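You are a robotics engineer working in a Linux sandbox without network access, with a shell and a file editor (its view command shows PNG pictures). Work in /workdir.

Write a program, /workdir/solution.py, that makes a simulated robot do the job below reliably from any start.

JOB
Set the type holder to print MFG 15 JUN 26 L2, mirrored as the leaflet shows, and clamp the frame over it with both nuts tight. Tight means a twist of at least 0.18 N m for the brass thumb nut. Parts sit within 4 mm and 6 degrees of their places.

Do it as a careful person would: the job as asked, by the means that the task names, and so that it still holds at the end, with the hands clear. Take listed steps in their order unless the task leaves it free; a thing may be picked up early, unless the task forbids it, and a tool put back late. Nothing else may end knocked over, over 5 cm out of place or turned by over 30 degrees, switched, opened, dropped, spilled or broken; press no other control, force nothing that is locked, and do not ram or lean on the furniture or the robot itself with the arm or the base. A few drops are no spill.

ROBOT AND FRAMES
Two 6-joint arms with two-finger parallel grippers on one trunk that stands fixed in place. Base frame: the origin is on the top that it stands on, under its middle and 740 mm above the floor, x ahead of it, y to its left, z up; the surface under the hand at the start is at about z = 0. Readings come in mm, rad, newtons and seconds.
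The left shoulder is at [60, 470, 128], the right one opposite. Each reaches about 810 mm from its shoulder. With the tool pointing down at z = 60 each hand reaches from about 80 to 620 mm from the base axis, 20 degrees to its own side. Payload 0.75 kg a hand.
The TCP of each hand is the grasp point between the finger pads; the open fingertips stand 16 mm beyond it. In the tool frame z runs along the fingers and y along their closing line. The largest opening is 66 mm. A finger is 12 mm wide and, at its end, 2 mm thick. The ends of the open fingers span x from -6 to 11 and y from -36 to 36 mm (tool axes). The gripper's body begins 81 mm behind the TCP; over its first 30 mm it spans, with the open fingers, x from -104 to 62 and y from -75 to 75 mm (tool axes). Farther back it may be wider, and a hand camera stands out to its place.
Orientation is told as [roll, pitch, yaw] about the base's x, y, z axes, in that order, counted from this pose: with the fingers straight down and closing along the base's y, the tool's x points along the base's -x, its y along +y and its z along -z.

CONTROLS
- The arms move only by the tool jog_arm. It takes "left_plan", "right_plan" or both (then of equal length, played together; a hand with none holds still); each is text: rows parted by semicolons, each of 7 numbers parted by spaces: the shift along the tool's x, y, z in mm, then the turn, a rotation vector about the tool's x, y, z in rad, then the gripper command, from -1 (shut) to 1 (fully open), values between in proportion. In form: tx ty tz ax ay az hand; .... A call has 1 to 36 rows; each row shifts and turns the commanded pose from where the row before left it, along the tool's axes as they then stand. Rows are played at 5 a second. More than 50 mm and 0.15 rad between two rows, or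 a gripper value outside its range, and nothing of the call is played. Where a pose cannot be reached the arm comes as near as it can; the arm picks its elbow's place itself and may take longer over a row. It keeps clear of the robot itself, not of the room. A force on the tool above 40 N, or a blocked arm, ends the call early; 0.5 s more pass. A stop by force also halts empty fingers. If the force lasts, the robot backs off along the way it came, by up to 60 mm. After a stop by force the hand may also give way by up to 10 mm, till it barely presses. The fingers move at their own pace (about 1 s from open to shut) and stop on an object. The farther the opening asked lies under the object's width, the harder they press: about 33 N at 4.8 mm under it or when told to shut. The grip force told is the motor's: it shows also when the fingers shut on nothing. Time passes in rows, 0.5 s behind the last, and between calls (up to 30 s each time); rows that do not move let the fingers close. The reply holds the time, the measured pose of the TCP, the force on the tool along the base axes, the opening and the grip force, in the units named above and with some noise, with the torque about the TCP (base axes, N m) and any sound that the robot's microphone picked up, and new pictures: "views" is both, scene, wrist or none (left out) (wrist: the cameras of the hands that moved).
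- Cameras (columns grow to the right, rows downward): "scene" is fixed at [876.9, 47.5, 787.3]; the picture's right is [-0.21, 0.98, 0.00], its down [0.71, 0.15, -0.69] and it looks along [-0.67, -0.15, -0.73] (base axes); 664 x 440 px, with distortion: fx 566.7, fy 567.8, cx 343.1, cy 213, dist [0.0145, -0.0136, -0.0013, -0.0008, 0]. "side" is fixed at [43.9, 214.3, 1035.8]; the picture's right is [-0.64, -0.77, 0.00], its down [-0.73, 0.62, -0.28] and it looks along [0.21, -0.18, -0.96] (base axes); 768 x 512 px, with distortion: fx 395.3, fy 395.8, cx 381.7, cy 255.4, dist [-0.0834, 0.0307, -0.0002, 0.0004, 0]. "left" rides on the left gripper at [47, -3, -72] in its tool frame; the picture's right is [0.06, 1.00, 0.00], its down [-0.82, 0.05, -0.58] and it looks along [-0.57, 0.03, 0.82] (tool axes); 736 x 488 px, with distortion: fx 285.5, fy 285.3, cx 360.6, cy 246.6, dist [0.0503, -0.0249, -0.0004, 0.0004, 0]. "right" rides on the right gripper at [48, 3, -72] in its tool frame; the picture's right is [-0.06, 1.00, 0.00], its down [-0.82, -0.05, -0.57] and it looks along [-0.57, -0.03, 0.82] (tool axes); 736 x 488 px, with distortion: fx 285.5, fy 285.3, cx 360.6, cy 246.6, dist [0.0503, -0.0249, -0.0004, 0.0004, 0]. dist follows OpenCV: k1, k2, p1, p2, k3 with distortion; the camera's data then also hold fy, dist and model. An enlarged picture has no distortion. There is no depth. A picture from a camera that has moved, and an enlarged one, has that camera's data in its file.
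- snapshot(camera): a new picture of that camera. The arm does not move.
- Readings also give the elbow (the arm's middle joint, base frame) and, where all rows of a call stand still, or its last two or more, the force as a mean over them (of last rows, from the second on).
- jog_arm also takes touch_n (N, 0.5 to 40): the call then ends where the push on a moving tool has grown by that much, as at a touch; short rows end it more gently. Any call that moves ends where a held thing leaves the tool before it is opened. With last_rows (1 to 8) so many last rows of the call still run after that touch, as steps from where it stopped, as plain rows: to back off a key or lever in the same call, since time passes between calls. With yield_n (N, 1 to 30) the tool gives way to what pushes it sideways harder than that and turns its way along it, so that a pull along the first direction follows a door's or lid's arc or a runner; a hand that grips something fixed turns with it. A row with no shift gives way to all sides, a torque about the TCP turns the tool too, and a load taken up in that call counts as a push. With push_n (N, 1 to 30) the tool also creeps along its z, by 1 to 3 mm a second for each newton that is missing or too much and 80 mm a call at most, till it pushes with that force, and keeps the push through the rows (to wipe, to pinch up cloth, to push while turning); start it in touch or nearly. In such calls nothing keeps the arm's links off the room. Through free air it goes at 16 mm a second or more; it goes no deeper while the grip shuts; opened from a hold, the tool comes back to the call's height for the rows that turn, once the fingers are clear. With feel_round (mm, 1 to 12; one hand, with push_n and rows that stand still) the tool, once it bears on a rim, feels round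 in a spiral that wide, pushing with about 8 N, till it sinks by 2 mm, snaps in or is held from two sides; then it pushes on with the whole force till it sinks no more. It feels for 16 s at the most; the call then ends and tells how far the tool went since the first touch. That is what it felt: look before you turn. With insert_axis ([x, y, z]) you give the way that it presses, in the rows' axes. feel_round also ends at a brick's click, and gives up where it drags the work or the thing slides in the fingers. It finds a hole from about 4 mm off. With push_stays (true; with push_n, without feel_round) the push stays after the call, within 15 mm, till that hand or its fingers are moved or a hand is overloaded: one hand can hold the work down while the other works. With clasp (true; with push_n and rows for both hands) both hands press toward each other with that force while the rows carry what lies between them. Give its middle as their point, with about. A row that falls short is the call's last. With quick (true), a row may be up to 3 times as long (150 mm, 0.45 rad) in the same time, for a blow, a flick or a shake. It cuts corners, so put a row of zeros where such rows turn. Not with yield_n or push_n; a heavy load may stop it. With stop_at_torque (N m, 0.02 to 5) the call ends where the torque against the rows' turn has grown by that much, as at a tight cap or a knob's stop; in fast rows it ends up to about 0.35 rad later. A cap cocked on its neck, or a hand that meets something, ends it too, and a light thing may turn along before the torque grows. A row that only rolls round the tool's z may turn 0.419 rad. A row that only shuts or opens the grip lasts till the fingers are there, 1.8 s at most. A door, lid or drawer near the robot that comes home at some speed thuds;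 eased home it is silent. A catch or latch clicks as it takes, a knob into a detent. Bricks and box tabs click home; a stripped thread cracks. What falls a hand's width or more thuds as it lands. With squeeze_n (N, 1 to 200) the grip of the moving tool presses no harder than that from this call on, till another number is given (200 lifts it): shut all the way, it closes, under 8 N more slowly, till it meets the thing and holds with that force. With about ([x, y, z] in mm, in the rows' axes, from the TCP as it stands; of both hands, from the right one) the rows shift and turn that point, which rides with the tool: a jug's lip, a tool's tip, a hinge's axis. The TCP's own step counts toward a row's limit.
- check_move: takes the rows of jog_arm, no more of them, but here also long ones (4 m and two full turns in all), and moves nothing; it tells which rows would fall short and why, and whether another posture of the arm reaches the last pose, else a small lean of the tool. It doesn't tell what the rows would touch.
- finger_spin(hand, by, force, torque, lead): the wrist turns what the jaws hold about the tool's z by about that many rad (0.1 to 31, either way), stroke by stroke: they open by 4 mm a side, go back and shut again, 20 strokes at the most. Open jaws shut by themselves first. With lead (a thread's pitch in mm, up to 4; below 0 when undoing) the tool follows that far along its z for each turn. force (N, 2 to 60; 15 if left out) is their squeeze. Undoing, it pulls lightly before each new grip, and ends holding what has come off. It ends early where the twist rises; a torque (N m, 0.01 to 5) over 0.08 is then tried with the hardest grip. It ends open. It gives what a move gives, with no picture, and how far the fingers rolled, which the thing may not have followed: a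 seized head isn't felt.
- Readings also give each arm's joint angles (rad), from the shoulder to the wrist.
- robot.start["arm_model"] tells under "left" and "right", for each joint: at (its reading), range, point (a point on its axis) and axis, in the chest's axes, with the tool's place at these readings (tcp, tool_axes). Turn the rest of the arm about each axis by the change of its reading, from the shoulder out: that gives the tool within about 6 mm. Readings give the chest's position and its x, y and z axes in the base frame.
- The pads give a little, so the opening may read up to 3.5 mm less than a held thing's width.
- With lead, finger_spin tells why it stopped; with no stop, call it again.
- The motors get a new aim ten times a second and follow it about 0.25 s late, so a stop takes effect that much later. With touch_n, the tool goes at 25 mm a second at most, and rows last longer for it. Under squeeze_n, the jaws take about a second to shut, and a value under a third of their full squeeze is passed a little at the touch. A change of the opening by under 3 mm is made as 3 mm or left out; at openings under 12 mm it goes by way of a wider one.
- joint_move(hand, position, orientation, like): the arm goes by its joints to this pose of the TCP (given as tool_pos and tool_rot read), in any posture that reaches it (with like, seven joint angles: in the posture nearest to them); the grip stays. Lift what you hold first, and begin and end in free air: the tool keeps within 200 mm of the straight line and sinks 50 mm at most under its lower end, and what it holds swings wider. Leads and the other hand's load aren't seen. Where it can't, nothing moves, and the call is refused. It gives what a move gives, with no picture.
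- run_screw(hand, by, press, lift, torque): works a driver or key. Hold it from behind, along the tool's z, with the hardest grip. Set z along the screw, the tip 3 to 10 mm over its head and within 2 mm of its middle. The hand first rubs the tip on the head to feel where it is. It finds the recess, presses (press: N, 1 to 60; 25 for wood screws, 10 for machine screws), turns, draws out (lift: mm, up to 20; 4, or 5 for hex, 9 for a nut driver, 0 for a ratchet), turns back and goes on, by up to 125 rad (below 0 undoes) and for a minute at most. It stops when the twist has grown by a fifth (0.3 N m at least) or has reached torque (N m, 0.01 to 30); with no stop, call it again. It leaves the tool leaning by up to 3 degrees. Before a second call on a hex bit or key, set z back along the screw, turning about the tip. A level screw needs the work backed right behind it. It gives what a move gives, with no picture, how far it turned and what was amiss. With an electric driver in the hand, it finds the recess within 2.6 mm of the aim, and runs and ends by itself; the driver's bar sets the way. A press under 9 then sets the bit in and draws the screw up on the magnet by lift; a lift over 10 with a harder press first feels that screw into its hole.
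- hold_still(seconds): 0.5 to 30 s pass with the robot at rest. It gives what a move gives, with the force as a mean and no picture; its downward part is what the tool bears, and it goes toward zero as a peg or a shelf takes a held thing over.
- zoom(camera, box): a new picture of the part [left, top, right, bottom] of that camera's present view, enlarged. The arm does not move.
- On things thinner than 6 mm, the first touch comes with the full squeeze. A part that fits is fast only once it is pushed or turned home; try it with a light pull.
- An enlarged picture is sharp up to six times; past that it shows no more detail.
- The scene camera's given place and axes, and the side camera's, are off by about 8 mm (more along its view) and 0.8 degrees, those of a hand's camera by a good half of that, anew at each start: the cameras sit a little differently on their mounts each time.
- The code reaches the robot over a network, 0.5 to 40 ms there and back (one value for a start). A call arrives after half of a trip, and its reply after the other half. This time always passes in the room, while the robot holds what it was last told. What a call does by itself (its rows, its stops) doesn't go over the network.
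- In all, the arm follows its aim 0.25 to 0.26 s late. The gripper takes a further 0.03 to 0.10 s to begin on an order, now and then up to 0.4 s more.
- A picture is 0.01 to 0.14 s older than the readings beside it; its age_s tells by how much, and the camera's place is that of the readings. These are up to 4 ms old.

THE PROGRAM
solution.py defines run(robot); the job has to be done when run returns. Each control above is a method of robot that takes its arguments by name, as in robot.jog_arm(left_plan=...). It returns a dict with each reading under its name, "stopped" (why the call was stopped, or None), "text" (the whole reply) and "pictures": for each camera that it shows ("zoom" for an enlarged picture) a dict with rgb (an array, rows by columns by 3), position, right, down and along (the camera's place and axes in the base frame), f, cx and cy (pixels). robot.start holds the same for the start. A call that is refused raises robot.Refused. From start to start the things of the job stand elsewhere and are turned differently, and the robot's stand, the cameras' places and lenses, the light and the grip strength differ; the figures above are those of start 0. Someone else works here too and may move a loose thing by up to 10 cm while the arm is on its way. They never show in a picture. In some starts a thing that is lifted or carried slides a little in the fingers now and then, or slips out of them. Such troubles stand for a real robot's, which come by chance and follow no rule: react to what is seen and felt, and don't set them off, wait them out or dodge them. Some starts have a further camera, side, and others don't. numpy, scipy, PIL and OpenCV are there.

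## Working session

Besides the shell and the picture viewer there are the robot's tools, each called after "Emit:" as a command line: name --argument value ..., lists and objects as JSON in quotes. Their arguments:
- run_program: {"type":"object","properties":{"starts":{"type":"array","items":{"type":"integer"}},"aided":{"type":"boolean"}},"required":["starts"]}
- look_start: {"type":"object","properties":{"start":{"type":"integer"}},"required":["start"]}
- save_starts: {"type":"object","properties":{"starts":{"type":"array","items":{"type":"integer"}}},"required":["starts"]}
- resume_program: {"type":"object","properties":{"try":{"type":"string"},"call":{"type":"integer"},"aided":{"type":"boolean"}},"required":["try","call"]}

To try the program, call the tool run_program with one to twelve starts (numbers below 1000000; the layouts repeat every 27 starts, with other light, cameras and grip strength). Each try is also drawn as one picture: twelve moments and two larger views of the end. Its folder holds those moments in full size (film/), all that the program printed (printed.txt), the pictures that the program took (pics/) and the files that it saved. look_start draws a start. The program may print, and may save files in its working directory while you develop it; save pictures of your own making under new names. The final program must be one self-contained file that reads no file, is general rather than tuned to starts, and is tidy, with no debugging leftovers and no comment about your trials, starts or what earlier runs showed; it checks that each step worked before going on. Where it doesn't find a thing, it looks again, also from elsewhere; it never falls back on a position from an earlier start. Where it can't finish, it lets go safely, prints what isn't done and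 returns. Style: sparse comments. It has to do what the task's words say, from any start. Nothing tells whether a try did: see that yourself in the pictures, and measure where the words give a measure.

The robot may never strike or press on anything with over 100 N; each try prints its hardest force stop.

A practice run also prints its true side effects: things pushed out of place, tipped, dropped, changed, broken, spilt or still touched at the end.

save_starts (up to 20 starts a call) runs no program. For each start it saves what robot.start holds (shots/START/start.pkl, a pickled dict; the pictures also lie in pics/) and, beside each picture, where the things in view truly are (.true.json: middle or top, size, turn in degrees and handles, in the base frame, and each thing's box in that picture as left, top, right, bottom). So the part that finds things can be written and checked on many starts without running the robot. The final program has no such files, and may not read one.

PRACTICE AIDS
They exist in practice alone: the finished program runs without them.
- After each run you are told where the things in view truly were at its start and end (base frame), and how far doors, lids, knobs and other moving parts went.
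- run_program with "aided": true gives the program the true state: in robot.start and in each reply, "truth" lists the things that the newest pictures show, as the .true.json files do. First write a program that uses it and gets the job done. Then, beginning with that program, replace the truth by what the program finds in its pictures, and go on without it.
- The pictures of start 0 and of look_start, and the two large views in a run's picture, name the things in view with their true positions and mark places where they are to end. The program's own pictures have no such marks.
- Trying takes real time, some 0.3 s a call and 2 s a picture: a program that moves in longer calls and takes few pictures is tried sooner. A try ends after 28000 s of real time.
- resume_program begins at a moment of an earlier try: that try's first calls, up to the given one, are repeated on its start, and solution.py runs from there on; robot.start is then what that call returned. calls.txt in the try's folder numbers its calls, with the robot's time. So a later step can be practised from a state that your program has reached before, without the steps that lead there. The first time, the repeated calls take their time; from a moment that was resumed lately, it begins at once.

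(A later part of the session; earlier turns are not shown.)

```bash
cd /workdir; wc -l src/*.py dev/*.py; cat src/10_geo.py src/20_pic.py
```

```text
    71 src/10_geo.py
   211 src/20_pic.py
   224 src/30_models.py
   136 src/35_find.py
   268 src/40_arm.py
   148 src/50_bench.py
   171 src/60_sorts.py
    90 src/70_frame.py
   168 src/80_nuts.py
     4 dev/build.py
    40 dev/debug.py
    18 dev/e1.py
    22 dev/e2.py
     4 dev/e3.py
    16 dev/e4.py
    18 dev/e5.py
     6 dev/e6.py
    43 dev/e7.py
    15 dev/e8.py
     6 dev/e9.py
    21 dev/f1.py
    12 dev/f2.py
    12 dev/j1.py
    10 dev/k1.py
    23 dev/lib.py
    36 dev/m1.py
    44 dev/m2.py
    35 dev/m3.py
    19 dev/m4.py
    22 dev/m5.py
    58 dev/m6.py
    23 dev/m7.py
    26 dev/map.py
    80 dev/meas.py
     9 dev/n1.py
    17 dev/resume.py
    20 dev/s1.py
    17 dev/s2.py
    22 dev/s3.py
    29 dev/s4.py
    19 dev/t1.py
    15 dev/t2.py
    12 dev/t3.py
    61 dev/x0.py
  2321 total
"""Sets MFG 15 JUN 26 L2 in the type holder, lays the frame over it and tightens both nuts.

Lengths are in mm and angles in rad; a pose is a 4 x 4 matrix. A part's x runs along the
line of type towards its first word, its y away from the label and its z up.
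"""
from functools import lru_cache

import cv2
import numpy as np
from scipy.spatial.transform import Rotation

X, Y, Z = np.eye(3)
FINGERS_DOWN = np.diag([-1.0, 1.0, -1.0])
TABLE_LOW, TABLE_SIZE = (-40, -560), (600, 1080)


def rot(vector):
    return cv2.Rodrigues(np.asarray(vector, float))[0]


def rotvec(matrix):
    return Rotation.from_matrix(matrix[:3, :3]).as_rotvec()


def pose(place=(0, 0, 0), turn=np.eye(3)):
    T = np.eye(4)
    T[:3, :3], T[:3, 3] = turn, place
    return T


def flat(x, y, z, yaw):
    return pose((x, y, z), rot(Z * yaw))


def shifted(T, by):
    return pose(T[:3, 3] + by, T[:3, :3])


def inv(T):
    return pose(-T[:3, :3].T @ T[:3, 3], T[:3, :3].T)


def carry(T, points):
    return np.asarray(points, float) @ T[:3, :3].T + T[:3, 3]


def yaw_of(T):
    return np.arctan2(T[1, 0], T[0, 0])


def wrap(angle, period=2 * np.pi):
    return (angle + period / 2) % period - period / 2


def norm(v):
    return float(np.linalg.norm(v))


def unit(v):
    return v / np.maximum(np.linalg.norm(v, axis=-1, keepdims=True), 1e-9)


def upright(axes):
    u, _, v = np.linalg.svd(np.array(axes, float).T)
    return u @ v


def levelling(up):
    """The smallest turn that brings the direction up onto z."""
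    axis = np.cross(up, Z)
    return rot(unit(axis) * np.arctan2(norm(axis), up[2]))


class Picture:
    """An undistorted picture, its camera's pose and a mask of what can be seen in it."""

    def __init__(self, data, camera=None):
        self.K = np.array([[data["f"], 0, data["cx"]], [0, data.get("fy", data["f"]), data["cy"]], [0, 0, 1.0]])
        rgb = np.ascontiguousarray(data["rgb"], np.uint8)
        self.h, self.w = rgb.shape[:2]
        self.free = np.ones((self.h, self.w), np.uint8)
        if data.get("dist") is not None:
            maps = cv2.initUndistortRectifyMap(self.K, np.array(data["dist"], float), None, self.K,
                                               (self.w, self.h), cv2.CV_32FC1)
            rgb = cv2.remap(rgb, *maps, cv2.INTER_CUBIC, borderMode=cv2.BORDER_REPLICATE)
            self.free = cv2.remap(self.free, *maps, cv2.INTER_NEAREST)
        self.rgb = rgb
        self.soft = cv2.GaussianBlur(rgb.astype(np.float32), (0, 0), 0.8)
        self.told = pose(data["position"], upright([data["right"], data["down"], data["along"]]))
        self.camera = self.told if camera is None else camera
        self._distances = None

    @property
    def eye(self):
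        return self.camera[:3, 3]

    def pixels(self, points):
        c = carry(inv(self.camera), points)
        return c[..., :2] / np.maximum(c[..., 2:], 1.0) * np.diag(self.K)[:2] + self.K[:2, 2]

    def on_level(self, pixels, z):
        xy = (np.asarray(pixels, float) - self.K[:2, 2]) / np.diag(self.K)[:2]
        rays = np.concatenate([xy, np.ones_like(xy[..., :1])], -1) @ self.camera[:3, :3].T
        return self.eye + rays * (z - self.eye[2]) / np.minimum(rays[..., 2:], -1e-3)

    def scale(self, point):
        """Pixels to the millimetre at that point."""
        return self.K[0, 0] / max(carry(inv(self.camera), point)[2], 20.0)

    def shows(self, pixels, margin=3, free=None):
        u, v = np.moveaxis(np.rint(np.clip(pixels, -9, 9999)).astype(int), -1, 0)
        inside = (u >= margin) & (v >= margin) & (u < self.w - margin) & (v < self.h - margin)
        free = self.free if free is None else free
        return inside & (free[np.clip(v, 0, self.h - 1), np.clip(u, 0, self.w - 1)] > 0)

    def without(self, *bodies, grow=3):
        """The mask of what can be seen past these convex bodies, each given by its corners."""
        free = self.free.copy()
        for corners in bodies:
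            blank(free, cv2.convexHull(np.clip(self.pixels(corners), -5000, 5000).astype(np.int32)), grow)
        return free

    def sample(self, pixels, image=None):
        p = np.asarray(pixels, np.float32)
        grid = p.reshape(-1, p.shape[-2], 2)
        out = cv2.remap(self.soft if image is None else image, grid, None, cv2.INTER_LINEAR,
                        borderMode=cv2.BORDER_REPLICATE)
        return out.reshape(p.shape[:-1] + out.shape[2:])

    def from_above(self, image, z, scale, hidden=0.0):
        """The image laid on the table's level z; a pixel's column and row are its x and y."""
        x, y = (np.arange(0, size * scale, dtype=np.float32) / scale + low for low, size in zip(TABLE_LOW, TABLE_SIZE))
        M = (self.K @ inv(self.camera)[:3]).astype(np.float32)
        u, v, depth = (m[0] * x + (m[1] * y + m[2] * np.float32(z) + m[3])[:, None] for m in M)
        depth = np.maximum(depth, np.float32(1e-3))
        maps = np.clip(u / depth, -9, 9999), np.clip(v / depth, -9, 9999)
        seen = cv2.remap(self.free, *maps, cv2.INTER_NEAREST) > 0
        return np.where(seen, cv2.remap(image, *maps, cv2.INTER_LINEAR), np.float32(hidden)), seen

    def tint(self, weights):
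        """A weighted sum of red, green and blue, as a share of the brightness."""
        return self.soft @ np.array(weights, np.float32) / (self.soft.max(2) + 30)

    def distances(self):
        """For eight directions, each pixel's distance to an edge that faces that way."""
        if self._distances is None:
            image = cv2.GaussianBlur(self.soft, (0, 0), 0.7)
            gx, gy = cv2.Sobel(image, -1, 1, 0), cv2.Sobel(image, -1, 0, 1)
            best = (gx * gx + gy * gy).argmax(2)[..., None]
            gx, gy = np.take_along_axis(gx, best, 2)[..., 0], np.take_along_axis(gy, best, 2)[..., 0]
            low = float(np.clip(2.5 * np.median(np.hypot(gx, gy)), 10, 24))
            edges = cv2.Canny((gx * 8).astype(np.int16), (gy * 8).astype(np.int16), low * 8, low * 16,
                              L2gradient=True) > 0
            facing = np.arctan2(gy, gx)
            self._distances = np.stack([
                cv2.distanceTransform((~(edges & (abs(wrap(facing - k * np.pi / 8, np.pi)) < 0.33))).astype(np.uint8),
                                      cv2.DIST_L2, 3) for k in range(8)])
        return self._distances

    def edge_offsets(self, pixels, normals, reach):
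        """How far along each normal the likeliest edge lies, and its contrast."""
        steps = np.arange(-reach - 1, reach + 1.01, 0.5)
        line = pixels[:, None] + steps[:, None] * normals[:, None]
        along = (normals[:, ::-1] * [1, -1])[:, None]
        profile = sum(self.sample(line + k * along) for k in (-1.5, 0, 1.5)) / 3
        slope = np.linalg.norm(profile[:, 2:] - profile[:, :-2], axis=2)
        before, here, after, steps = slope[:, :-2], slope[:, 1:-1], slope[:, 2:], steps[2:-2]
        peaks = np.where((here >= before) & (here > after), here, 0)
        pick = np.arange(len(pixels)), (np.sqrt(peaks) * np.exp(-(steps / reach) ** 2)).argmax(1)
        curve = np.minimum(before[pick] - 2 * here[pick] + after[pick], -1e-6)
        return steps[pick[1]] + np.clip(0.25 * (before[pick] - after[pick]) / curve, -0.5, 0.5), peaks[pick]


def blank(mask, outline, grow):
    outline = np.asarray(outline, np.int32).reshape(-1, 1, 2)
    cv2.fillPoly(mask, [outline], 0)
    cv2.polylines(mask, [outline], True, 0, 2 * grow + 1)


class Fit:
    """Fits a part's pose to the edges in a picture.

    model(eye) gives the part's visible edges for an eye in the part's frame. The pose may
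    differ from the guess by about spread: shifts and turns in the part's axes, about pivot.
    """

    def __init__(self, picture, model, guess, spread, pivot=(0, 0, 0), free=None):
        self.picture, self.model, self.spread = picture, model, np.array(spread, float)
        self.free = picture.free if free is None else free
        self.pivot, self.guess = np.array(pivot, float), guess
        self.rng = np.random.default_rng(0)
        self.pose, self.change, self.error, self.score, self.count = guess, np.zeros(6), self.spread, 0.0, 0

    def moved(self, change):
        return self.guess @ pose(self.pivot + change[:3], rot(change[3:])) @ pose(-self.pivot)

    def points(self, change, most, visible=True):
        T, picture = self.moved(change), self.picture
        edges = np.array(self.model(carry(inv(T), picture.eye)), float)
        ends = picture.pixels(carry(T, edges))
        counts = np.clip(np.linalg.norm(ends[:, 1] - ends[:, 0], axis=1) / 4, 1, 80).astype(int)
        which = np.repeat(np.arange(len(edges)), counts)
        share = np.concatenate([(np.arange(n) + 1) / (n + 1) for n in counts])[:, None]
        along = edges[which, 1] - edges[which, 0]
        points = edges[which, 0] + share * along
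        pixels = picture.pixels(carry(T, points))
        tangents = unit(picture.pixels(carry(T, points + 0.01 * unit(along))) - pixels)
        keep = np.flatnonzero(picture.shows(pixels, 4, self.free) | (not visible))
        if len(keep) > most:
            weight = np.cumsum(counts[which[keep]] ** -0.5)
            keep = keep[np.unique(np.searchsorted(weight, (np.arange(most) + 0.5) / most * weight[-1]))]
        return points[keep], pixels[keep], tangents[keep, ::-1] * [1, -1]

    def projected(self, points, changes):
        M = self.picture.K @ inv(self.picture.camera)[:3] @ self.guess
        turns = M[:, :3] @ Rotation.from_rotvec(changes[:, 3:]).as_matrix()
        shifts = (self.pivot + changes[:, :3]) @ M[:, :3].T + M[:, 3]
        c = (points - self.pivot).astype(np.float32) @ turns.transpose(0, 2, 1).astype(np.float32)
        c += shifts[:, None].astype(np.float32)
        return c[..., :2] / np.maximum(c[..., 2:], 1.0)

    def misfit(self, points, normals, changes, cap):
        picture = self.picture
        pixels = self.projected(points, changes)
        u = np.clip(pixels[..., 0] + 0.5, 0, picture.w - 1).astype(int)
        v = np.clip(pixels[..., 1] + 0.5, 0, picture.h - 1).astype(int)
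        facing = np.rint(np.arctan2(normals[:, 1], normals[:, 0]) * 8 / np.pi).astype(int) % 8
        cost = np.minimum(picture.distances()[facing, v, u] / cap, 1)
        hidden = (self.free[v, u] == 0) | (u % (picture.w - 1) == 0) | (v % (picture.h - 1) == 0)
        return np.where(hidden, 0.7, cost).mean(1) + 0.002 * ((changes / self.spread) ** 2).sum(1)

    def search(self, starts=5):
        """Tries a grid of shifts and yaws, follows up the best and refines the winner."""
        points, _, normals = self.points(np.zeros(6), 110)
        if len(points) < 8:
            return self
        probe = self.projected(points, np.vstack([np.zeros(6), np.diag(self.spread) * 0.01]))
        travel = np.linalg.norm(probe[1:] - probe[0], axis=2).mean(1) * 100 + 1e-3
        gridded = [0, 1, 5]
        cap = max(3.0, (np.prod(np.maximum(4 * travel[gridded], 4)) / 6000) ** (1 / 3))
        sides = [np.linspace(-2, 2, 2 * int(2 * travel[k] / cap + 0.5) + 1) * self.spread[k] * (4 * travel[k] >= cap)
                 for k in gridded]
        grid = np.zeros((int(np.prod([len(s) for s in sides])), 6))
        grid[:, gridded] = np.stack(np.meshgrid(*sides), -1).reshape(-1, 3)
        cost = self.misfit(points, normals, grid, 1.5 * cap)
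        step = self.spread * np.minimum(cap / travel, 1)
        found = []
        for _ in range(starts):
            if np.isfinite(cost.min()):
                start = grid[cost.argmin()]
                found.append(self.descend(points, normals, start, step, cap))
                cost[(abs(grid - start) / step).max(1) < 1.7] = np.inf
        return self.refine(min(found, key=lambda f: f[0])[1])

    def descend(self, points, normals, change, step, cap):
        cover = np.diag(step * [1, 1, 1.5, 1.5, 1.5, 1]) ** 2
        for limit in np.geomspace(1.5 * cap, 2.5, 7):
            cloud = np.vstack([change, self.rng.multivariate_normal(change, cover, 250, method="cholesky")])
            cost = self.misfit(points, normals, cloud, limit)
            best = cloud[np.argsort(cost)[:25]]
            change, cover = (best[0] + best.mean(0)) / 2, 1.3 * np.cov(best.T) + 0.1 * cover
        return cost.min(), change

    def refine(self, change=np.zeros(6), reaches=(4, 3, 2, 2)):
        for reach in reaches:
            points, pixels, normals = self.points(change, 500)
            if len(points) < 8:
                return self
            offsets, contrast = self.picture.edge_offsets(pixels, normals, reach)
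            nudges = np.diag([0.1, 0.1, 0.1, 0.002, 0.002, 0.002])
            moves = self.projected(points, change + nudges) - self.projected(points, change - nudges)
            J = (moves * normals).sum(2).T / (2 * np.diag(nudges))
            step, prior = np.zeros(6), np.diag(self.spread ** -2.0)
            for width in (reach / 2, reach / 3, reach / 4, reach / 5):
                weights = np.clip(contrast / 4 - 0.5, 0, 1) / (1 + ((offsets - J @ step) / width) ** 2) ** 2
                H = J.T @ (J * weights[:, None]) + prior
                step = np.linalg.solve(H, J.T @ (weights * offsets) - prior @ change)
            change = change + step
        agree = (abs(offsets - J @ step) < 0.9) & (contrast > 2.5)
        self.change, self.pose, self.error = change, self.moved(change), np.sqrt(np.diag(np.linalg.inv(H)))
        self.score, self.count = float(agree.mean()), int(agree.sum())
        return self
```

```bash
cd /workdir; cat src/30_models.py src/35_find.py
```

```text
HOLDER_TOP, SLOT_DEPTH, SLOT_END, SLOT_SIDE, STUD_AT, STUD_HEIGHT = 36.0, 12.0, 79.35, 11.45, 112.0, 14.0
FRAME_THICKNESS, FRAME_RESTING = 5.0, 19.0
NUT_RADIUS, NUT_HEIGHT = 13.0, 11.0
CASE_FLOOR, SORT_HEIGHT, SHOULDER, FOOT_HEIGHT, FOOT_SIDE, BODY_SIDE, BEVEL = 4.0, 30.0, 28.0, 12.0, 11.0, 8.5, 0.8
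FINGERTIP = np.array([3.7, 0, 16.0])

LINE = ["MFG", "1", "5", "JUN", "2", "6", "L", "2"]

# The faces as seen from above, in tenths of a mm; each outline has the raised part on its right.
GLYPHS = {
    "MFG": "142,-67 142,17 139,22 107,-21 73,26 72,-66 52,-66 52,63 71,63 108,15 144,63 162,64 162,-66; 4,-67 4,-8 "
           "-40,-9 -40,13 4,13 4,42 -40,42 -40,64 25,64 26,-66; -137,-68 -164,-59 -164,1 -121,1 -121,-21 -142,-21 "
           "-142,-40 -132,-45 -114,-46 -91,-36 -80,-19 -77,-2 -79,15 -92,33 -112,42 -131,42 -162,30 -162,54 -128,66 "
           "-94,61 -73,46 -60,25 -55,-1 -60,-28 -74,-49 -94,-63 -121,-69",
    "JUN": "-131,-36 -130,64 -114,64 -114,4 -111,-4 -51,65 -37,65 -37,-36 -54,-36 -54,35 -116,-35; 6,-34 -5,-26 "
           "-14,-13 -17,3 -16,65 1,64 1,-7 14,-18 32,-20 45,-15 53,-5 53,65 70,65 70,1 66,-16 56,-29 31,-37; 108,-67 "
           "98,-58 92,-45 91,65 109,65 109,-38 113,-48 128,-51 126,-68",
    "JUL": "-114,-36 -114,-19 -71,-19 -71,65 -53,65 -53,-35; -10,-34 -20,-27 -30,-13 -33,2 -32,65 -15,64 -15,-6 "
           "-1,-18 17,-20 30,-15 37,-5 37,65 54,65 54,3 51,-14 40,-28 16,-38; 89,-67 76,-47 76,58 77,64 93,65 93,-36 "
           "96,-48 113,-52 110,-68",
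    "EXP": "83,-68 83,-46 139,-45 139,-12 86,-12 87,10 138,11 138,43 84,42 85,65 162,65 162,-68; -66,-68 -9,0 -63,65 "
           "-32,65 7,19 45,64 74,65 21,1 80,-68 47,-68 6,-17 -37,-68; -101,-68 -101,-14 -137,-11 -151,-4 -161,10 "
           "-163,25 -160,40 -153,53 -135,64 -78,65 -77,-68; -101,9 -102,43 -121,43 -134,40 -139,30 -136,17 -126,10",
    "1": "-12,-69 -12,64 11,65 11,-68",
    "2": "-42,-68 -42,-45 1,-44 -22,-13 -32,9 -34,24 -29,46 -11,62 13,65 28,60 39,53 39,21 23,37 9,42 -7,37 -12,19 "
         "-3,-4 41,-63 43,-67",
    "3": "2,-68 -20,-63 -34,-43 -36,-18 -24,3 -31,15 -34,30 -30,46 -23,55 -10,62 10,65 31,60 31,37 27,36 9,42 -4,40"
         " -10,35 -10,21 1,13 14,12 14,-10 -5,-12 -12,-21 -13,-32 -7,-40 3,-45 18,-43 34,-35 34,-59 19,-66",
    "5": "-19,-64 -34,-45 -39,-26 -35,-7 -24,9 7,20 6,44 -33,43 -32,65 28,65 28,-5 -4,-6 -13,-15 -16,-27 -10,-38 "
         "9,-46 38,-36 38,-59 9,-69",
    "6": "-23,-64 -37,-46 -40,-28 -38,-13 -29,1 -15,9 9,11 -1,27 -25,47 -12,65 9,48 26,27 37,3 39,-21 36,-39 28,-54"
         " 15,-63 -5,-67; 3,-45 13,-38 17,-29 16,-16 -1,-11 -15,-16 -19,-31 -10,-43",
    "7": "15,-67 -44,65 43,65 43,41 -4,41 -8,41 36,-58",
    "L": "-41,-68 -41,-46 16,-45 17,64 40,65 39,-67",
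}


def loop(points):
    return list(zip(points, points[1:] + points[:1]))


def rectangle(x0, x1, y0, y1, z):
    return loop([(x0, y0, z), (x1, y0, z), (x1, y1, z), (x0, y1, z)])


def arc(x, y, z, radius, middle=0.0, half=np.pi, pieces=16):
    """Short tangents to a level circle."""
    angles = middle + half * ((2 * np.arange(pieces) + 1) / pieces - 1)
    out = np.stack([np.cos(angles), np.sin(angles), 0 * angles], 1)
    along = np.cross(Z, out) * radius * 0.1
    return list(zip((x, y, z) + radius * out - along, (x, y, z) + radius * out + along))


def cylinder(eye, x, y, bottom, top, radius, pieces=8):
    """The outline of an upright cylinder."""
    towards = np.arctan2(eye[1] - y, eye[0] - x)
    half = np.arccos(min(radius / max(np.hypot(eye[0] - x, eye[1] - y), 1e-6), 1))
    edges = arc(x, y, top, radius, towards + np.pi, np.pi - half, pieces)
    if half > 0.8:
        edges += arc(x, y, bottom, radius, towards, half, pieces)
        for angle in (towards - half, towards + half):
            side = np.array([x + radius * np.cos(angle), y + radius * np.sin(angle), 0])
            edges.append((side + Z * bottom, side + Z * top))
    return edges


def block(x0, x1, y0, y1, z0, z1):
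    return np.array([(x, y, z) for x in (x0, x1) for y in (y0, y1) for z in (z0, z1)], float)


def holder_body(eye):
    """The holder without its slot; the origin is the middle of its top."""
    edges = rectangle(-126, 126, -22, 22, 0)
    near, far = (eye[1] + (side - eye[1]) * (1 + 27.9 / max(eye[2], 1)) for side in (-22, 22))
    if near > -37:
        edges.append(((-75, -38, -27.9), (75, -38, -27.9)))
    if near > -34:
        edges += [((x, -38, -27.9), (x, min(near - 1, -24), -27.9)) for x in (-75, 75)]
    if near > -23:
        edges.append(((-75, -24, -27.9), (75, -24, -27.9)))
    if near > -39:
        level = -36 if eye[1] < -40 else -28.5
        edges += [((s * 82, -39.8, level), (s * 124, -39.8, level)) for s in (-1, 1)]
    if far < 38:
        level = -36 if eye[1] > 40 else -28.5
        edges.append(((-124, 39.8, level), (124, 39.8, level)))
    return edges


def holder_edges(eye):
    edges = holder_body(eye) + rectangle(-SLOT_END, SLOT_END, -SLOT_SIDE, SLOT_SIDE, 0)
    for x in (-STUD_AT, STUD_AT):
        edges += cylinder(eye, x, 0, 0, STUD_HEIGHT - 0.2, 2.9, 3)
    return edges


def framed_edges(eye):
    """The holder with the frame on it."""
    return holder_body(eye)[4:] + rectangle(-126, 126, -20, 20, FRAME_THICKNESS)


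def stud_edges(eye):
    """The origin is the middle of the stud's top."""
    return cylinder(eye, 0, 0, FRAME_THICKNESS - STUD_HEIGHT, -0.2, 2.9)


def frame_edges(eye):
    """The origin is the middle of the frame's top."""
    edges = rectangle(-126, 126, -20, 20, 0) + rectangle(-80.5, 80.5, -9.35, 9.35, 0)
    for side in (-1, 1):
        edges += arc(side * STUD_AT, 0, 0, 3.8, pieces=8)
        if side * eye[1] > 20 + 0.1 * eye[2]:
            edges.append(((-126, side * 20, -4.8), (126, side * 20, -4.8)))
    return edges


def frame_bars():
    return [block(*x, *y, -FRAME_THICKNESS, 0) for x, y in (((-126, 126), (-20, -9.3)), ((-126, 126), (9.3, 20)),
                                                            ((-126, -80.5), (-20, 20)), ((80.5, 126), (-20, 20)))]


def finger_edges(opening):
    """The fingers' outline as the hand's camera sees it; the origin is the TCP."""
    edges = []
    for side in (-1, 1):
        front, back, root, shoulder, heel = finger_corners(opening, side)[:5]
        edges += [(front, back), (back, root), (shoulder, heel)]
    return lambda eye: edges


def finger_corners(opening, side):
    corners = np.array([(8.8, 0, 16), (-1.3, 0, 16), (-7.8, 0, -24), (8.8, 1.2, 16), (11, 10.3, 0), (14.5, 25, -24),
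                        (16, 40, -34), (10, 70, -34), (-15, 0, -72), (-15, 70, -72)])
    return (corners + (0, opening / 2, 0)) * (1, side, 1)


def hand_points(opening):
    """Points on the outside of the fingers and of the gripper's body."""
    fingers = [(x, side * (opening / 2 + out), z) for z, out in ((16, 2), (8, 7), (0, 11), (-12, 18), (-24, 25), (-36, 42))
               for x in (-7, 12) for side in (-1, 1)]
    return np.array(fingers + [(x, y, -81) for x in (-104, -50, 0, 62) for y in (-75, 0, 75)])


def box_outline(eye, low, high, bevel):
    """The outline of a box with rounded edges."""
    edges = []
    for a, b, c in ((0, 1, 2), (1, 2, 0), (2, 0, 1)):
        for signs in ((-1, -1), (-1, 1), (1, -1), (1, 1)):
            corner = np.where(np.array(signs) > 0, high[[b, c]], low[[b, c]])
            sight = (eye[[b, c]] - corner) * signs
            if sight[0] * sight[1] < 0:
                ends = np.zeros((2, 3))
                ends[:, [b, c]] = corner + bevel * (unit(abs(sight[::-1])) - 1) * signs
                ends[:, a] = low[a] + bevel, high[a] - bevel
                edges.append(ends)
    return edges


def behind(eye, points, low, high):
    """Which points the box hides from the eye."""
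    rays = points - eye
    rays = np.where(abs(rays) < 1e-9, 1e-9, rays)
    a, b = (low - eye) / rays, (high - eye) / rays
    return np.minimum(a, b).max(-1) < np.minimum(np.maximum(a, b).min(-1), 1)


def unhidden(eye, edges, boxes, pieces=5):
    edges = np.array(edges, float).reshape(-1, 2, 3)
    marks = edges[:, :1] + np.linspace(0, 1, pieces + 1)[:, None] * (edges[:, 1:] - edges[:, :1])
    parts = np.stack([marks[:, :-1], marks[:, 1:]], 2).reshape(-1, 2, 3)
    for low, high in boxes:
        parts = parts[~behind(eye, parts, low + 0.4, high - 0.4).any(1)]
    return list(parts)


def sort_width(name):
    return 36.0 if len(name) > 1 else 14.0


def sort_boxes(name):
    """A sort's foot and body; the origin is the middle of its underside."""
    half = sort_width(name) / 2
    return [(np.array([-half, -FOOT_SIDE, 0]), np.array([half, FOOT_SIDE, FOOT_HEIGHT])),
            (np.array([-half, -BODY_SIDE, FOOT_HEIGHT]), np.array([half, BODY_SIDE, SHOULDER]))]


def sort_corners(name):
    half = sort_width(name) / 2
    return np.vstack([block(-half, half, -FOOT_SIDE, FOOT_SIDE, 0, FOOT_HEIGHT),
                      block(-half, half, -BODY_SIDE, BODY_SIDE, SHOULDER, SORT_HEIGHT)])


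def glyph_outlines(name):
    return [np.array([p.split(",") for p in outline.split()], float) / 10 for outline in GLYPHS[name].split(";")]


def glyph_edges(eye, name):
    edges = []
    for outline in glyph_outlines(name):
        for a, b in loop(list(outline)):
            facing = (b - a)[0] * (eye[1] - a[1]) > (b - a)[1] * (eye[0] - a[0])
            z = SHOULDER if facing else SORT_HEIGHT
            edges.append(((*a, z), (*b, z)))
    return edges if eye[2] > SORT_HEIGHT else []


def sort_edges(name):
    def edges(eye):
        foot, body = sort_boxes(name)
        upper = [e for e in box_outline(eye, *body, BEVEL) if e[:, 2].max() > FOOT_HEIGHT + 1]
        return (glyph_edges(eye, name) + unhidden(eye, box_outline(eye, *foot, BEVEL), [body], 3)
                + unhidden(eye, upper, [foot], 2))
    return edges


def nut_corners():
    return np.array([point for z in (0, -NUT_HEIGHT) for point, _ in arc(0, 0, z, NUT_RADIUS)])


def nut_edges(eye):
    """The origin is the middle of the nut's top."""
    return cylinder(eye, 0, 0, -NUT_HEIGHT + 0.3, -0.4, NUT_RADIUS - 0.25, 14) + arc(0, 0, 0, 3.3, pieces=10)


RED, GREEN = (1, -2, 1), (-1, 2, -1)
GLYPH_SCALE, GLYPH_WINDOW, GLYPH_TURNS = 1.5, 64, 72


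def blobs(mask, scale):
    """Each blob's window, its own mask in that window and its area."""
    count, labels, stats, _ = cv2.connectedComponentsWithStats(mask.astype(np.uint8))
    for k in range(1, count):
        x, y, width, height, area = stats[k]
        window = slice(y, y + height), slice(x, x + width)
        yield window, labels[window] == k, area / scale ** 2


def standard(patch):
    patch = cv2.GaussianBlur(patch.astype(np.float32), (0, 0), 0.6 * GLYPH_SCALE).ravel()
    return unit(patch - patch.mean())


@lru_cache
def glyph_bank():
    """Every face at every turn about its red's middle: (name, yaw, middle) and the patterns."""
    keys, patterns = [], []
    for name in GLYPHS:
        outlines = glyph_outlines(name)
        moments = [cv2.moments(o.astype(np.float32)) for o in outlines]
        signs = [-np.sign(cv2.contourArea(o.astype(np.float32), True)) for o in outlines]
        total = sum(s * np.array([m["m10"], m["m01"], m["m00"]]) for s, m in zip(signs, moments))
        middle = total[:2] / total[2]
        for yaw in np.arange(GLYPH_TURNS) * 2 * np.pi / GLYPH_TURNS:
            turn, image = rot(Z * yaw)[:2, :2], np.zeros((4 * GLYPH_WINDOW,) * 2, np.uint8)
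            cv2.fillPoly(image, [np.rint((o - middle) @ turn.T * 4 * GLYPH_SCALE + 2 * GLYPH_WINDOW - 0.5).astype(np.int32)
                                 for o in outlines], 255)
            keys.append((name, yaw, turn @ middle))
            patterns.append(standard(cv2.resize(image, (GLYPH_WINDOW,) * 2, interpolation=cv2.INTER_AREA)))
    return keys, np.array(patterns)


def red_marks(picture, z):
    """The red marks that are wholly in view at level z, each as (middle, patch of its redness)."""
    red = picture.soft @ np.array(RED, np.float32) / (cv2.dilate(picture.soft[..., 0], np.ones((5, 5))) + 30)
    red, seen = picture.from_above(np.maximum(red, 0), z, GLYPH_SCALE)
    red = cv2.morphologyEx(cv2.GaussianBlur(red, (0, 0), 0.7), cv2.MORPH_TOPHAT, np.ones((15, 15)))
    marked = (red > 0.05) & (red > 0.35 * cv2.dilate(red, np.ones((15, 15))))
    border = cv2.dilate((~seen).astype(np.uint8), np.ones((3, 3))) > 0
    for window, own, area in blobs(cv2.dilate(marked.astype(np.uint8), np.ones((6, 6))), GLYPH_SCALE):
        if 60 < area < 900 and max(own.shape) < 50 * GLYPH_SCALE and (own & border[window]).sum() < 12:
            patch = np.where(own, red[window], 0)
            patch = np.pad(np.clip(patch / np.percentile(patch[own], 90) - 0.25, 0, 0.75), 2).astype(np.float32)
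            moments = cv2.moments(patch)
            middle = np.array([moments["m10"], moments["m01"]]) / moments["m00"]
            yield ((middle - 2 + (window[1].start, window[0].start)) / GLYPH_SCALE + TABLE_LOW,
                   cv2.getRectSubPix(patch, (GLYPH_WINDOW + 2,) * 2, tuple(middle)))


def find_sorts(picture, floor=CASE_FLOOR):
    """The upright sorts in view, each as (name, pose, likeness)."""
    keys, patterns = glyph_bank()
    shifts, found = [(1, 1), (0, 1), (2, 1), (1, 0), (1, 2)], []
    for middle, patch in red_marks(picture, floor + SORT_HEIGHT - 0.7):
        likeness = patterns @ np.array([standard(patch[y:y + GLYPH_WINDOW, x:x + GLYPH_WINDOW]) for x, y in shifts]).T
        k, shift = np.unravel_index(likeness.argmax(), likeness.shape)
        name, yaw, offset = keys[k]
        if likeness.max() > 0.8:
            place = middle + (np.array(shifts[shift]) - 1) / GLYPH_SCALE - offset
            found.append((name, flat(*place, floor, yaw), likeness.max()))
    return found


def find_nuts(picture, level=0.0):
    """Fits of the nuts in view that lie at this level."""
    yellow = (picture.soft[..., :2].min(2) - picture.soft[..., 2]) / (picture.soft.max(2) + 30)
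    above, _ = picture.from_above(yellow, level + 0.7 * NUT_HEIGHT, 1)
    green, found = picture.tint(GREEN), []

    def share(image, least, T, z, radius):
        ring = picture.pixels(carry(T, [point for point, _ in arc(0, 0, z, radius)]))
        return (picture.sample(ring, image) > least).mean()

    for window, own, area in blobs(cv2.morphologyEx((above > 0.2).astype(np.uint8), cv2.MORPH_OPEN, np.ones((4, 4))), 1):
        middle = np.argwhere(own).mean(0)[::-1] + (window[1].start, window[0].start) + TABLE_LOW
        guess = pose((*middle, level + NUT_HEIGHT))
        if 220 < area < 1300 and (level > 0 or share(green, 0.1, guess, -NUT_HEIGHT / 2, 27) > 0.3):
            fit = Fit(picture, nut_edges, guess, [3, 3, 4, 0.01, 0.01, 1e-4]).search(2)
            if fit.score > 0.5 and share(yellow, 0.15, fit.pose, 0, 10) > 0.85:
                found.append(fit)
    return found


def find_bars(picture, z, width, most=4):
    """Poses at which something as long as the holder may lie on the green top."""
    scale = 0.25
    thing, _ = picture.from_above(np.clip(1.3 - picture.tint(GREEN) / 0.15, 0, 1), z, scale, 0.45)
    best, yaws = np.full(thing.shape, -1.0), np.zeros(thing.shape)
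    y, x = np.mgrid[-38:39, -38:39] / scale
    for yaw in np.arange(-np.pi, 0, np.pi / 40):
        along, across = abs(x * np.cos(yaw) + y * np.sin(yaw)), abs(y * np.cos(yaw) - x * np.sin(yaw))
        inside = (along < 124) & (across < width / 2)
        around = (along < 146) & (across < width / 2 + 26) & ((along > 130) | (across > width / 2 + 6))
        value = cv2.filter2D(thing, -1, (inside / inside.sum() - around / around.sum()).astype(np.float32))
        best, yaws = np.maximum(best, value), np.where(value > best, yaw, yaws)
    found = []
    while len(found) < most and best.max() > 0.3:
        row, column = np.unravel_index(best.argmax(), best.shape)
        found.append(flat(*(np.array([column, row]) / scale + TABLE_LOW), z, yaws[row, column]))
        cv2.circle(best, (int(column), int(row)), int(70 * scale), -1, -1)
    return found


def lightness(picture, T):
    """How light a bar's two ends are against the green top."""
    spots = picture.pixels(carry(T, [(x, y, 0) for x in (-100, -90, 90, 100) for y in (-14, 14)]))
    spots = spots[picture.shows(spots)]
    table = picture.soft[(picture.tint(GREEN) > 0.15) & (picture.free > 0)]
    return float(np.median(picture.sample(spots)) / np.median(table.mean(1))) if len(spots) and len(table) else np.nan


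def find_bar(picture, model, z, width, light, slack):
    """The best fit of the holder (light) or the frame (dark); the camera may be turned by slack."""
    fits = []
    for guess in find_bars(picture, z - 0.1 * width, width):
        guess[2, 3] = z
        if (lightness(picture, guess) > 0.75) == light:
            fit = Fit(picture, model, guess, [12, 7, 5 + 150 * slack, slack, slack, 0.05]).search()
            if fit.score > 0.72 and fit.count > 70 and (lightness(picture, fit.pose) > 0.75) == light:
                fits.append(fit)
    return max(fits, key=lambda fit: fit.score * fit.count, default=None)


def find_holder(picture, slack=0.015):
    return find_bar(picture, holder_edges, HOLDER_TOP, 76, True, slack)


def find_frame(picture, slack=0.015):
    return find_bar(picture, frame_edges, FRAME_RESTING, 40, False, slack)
```

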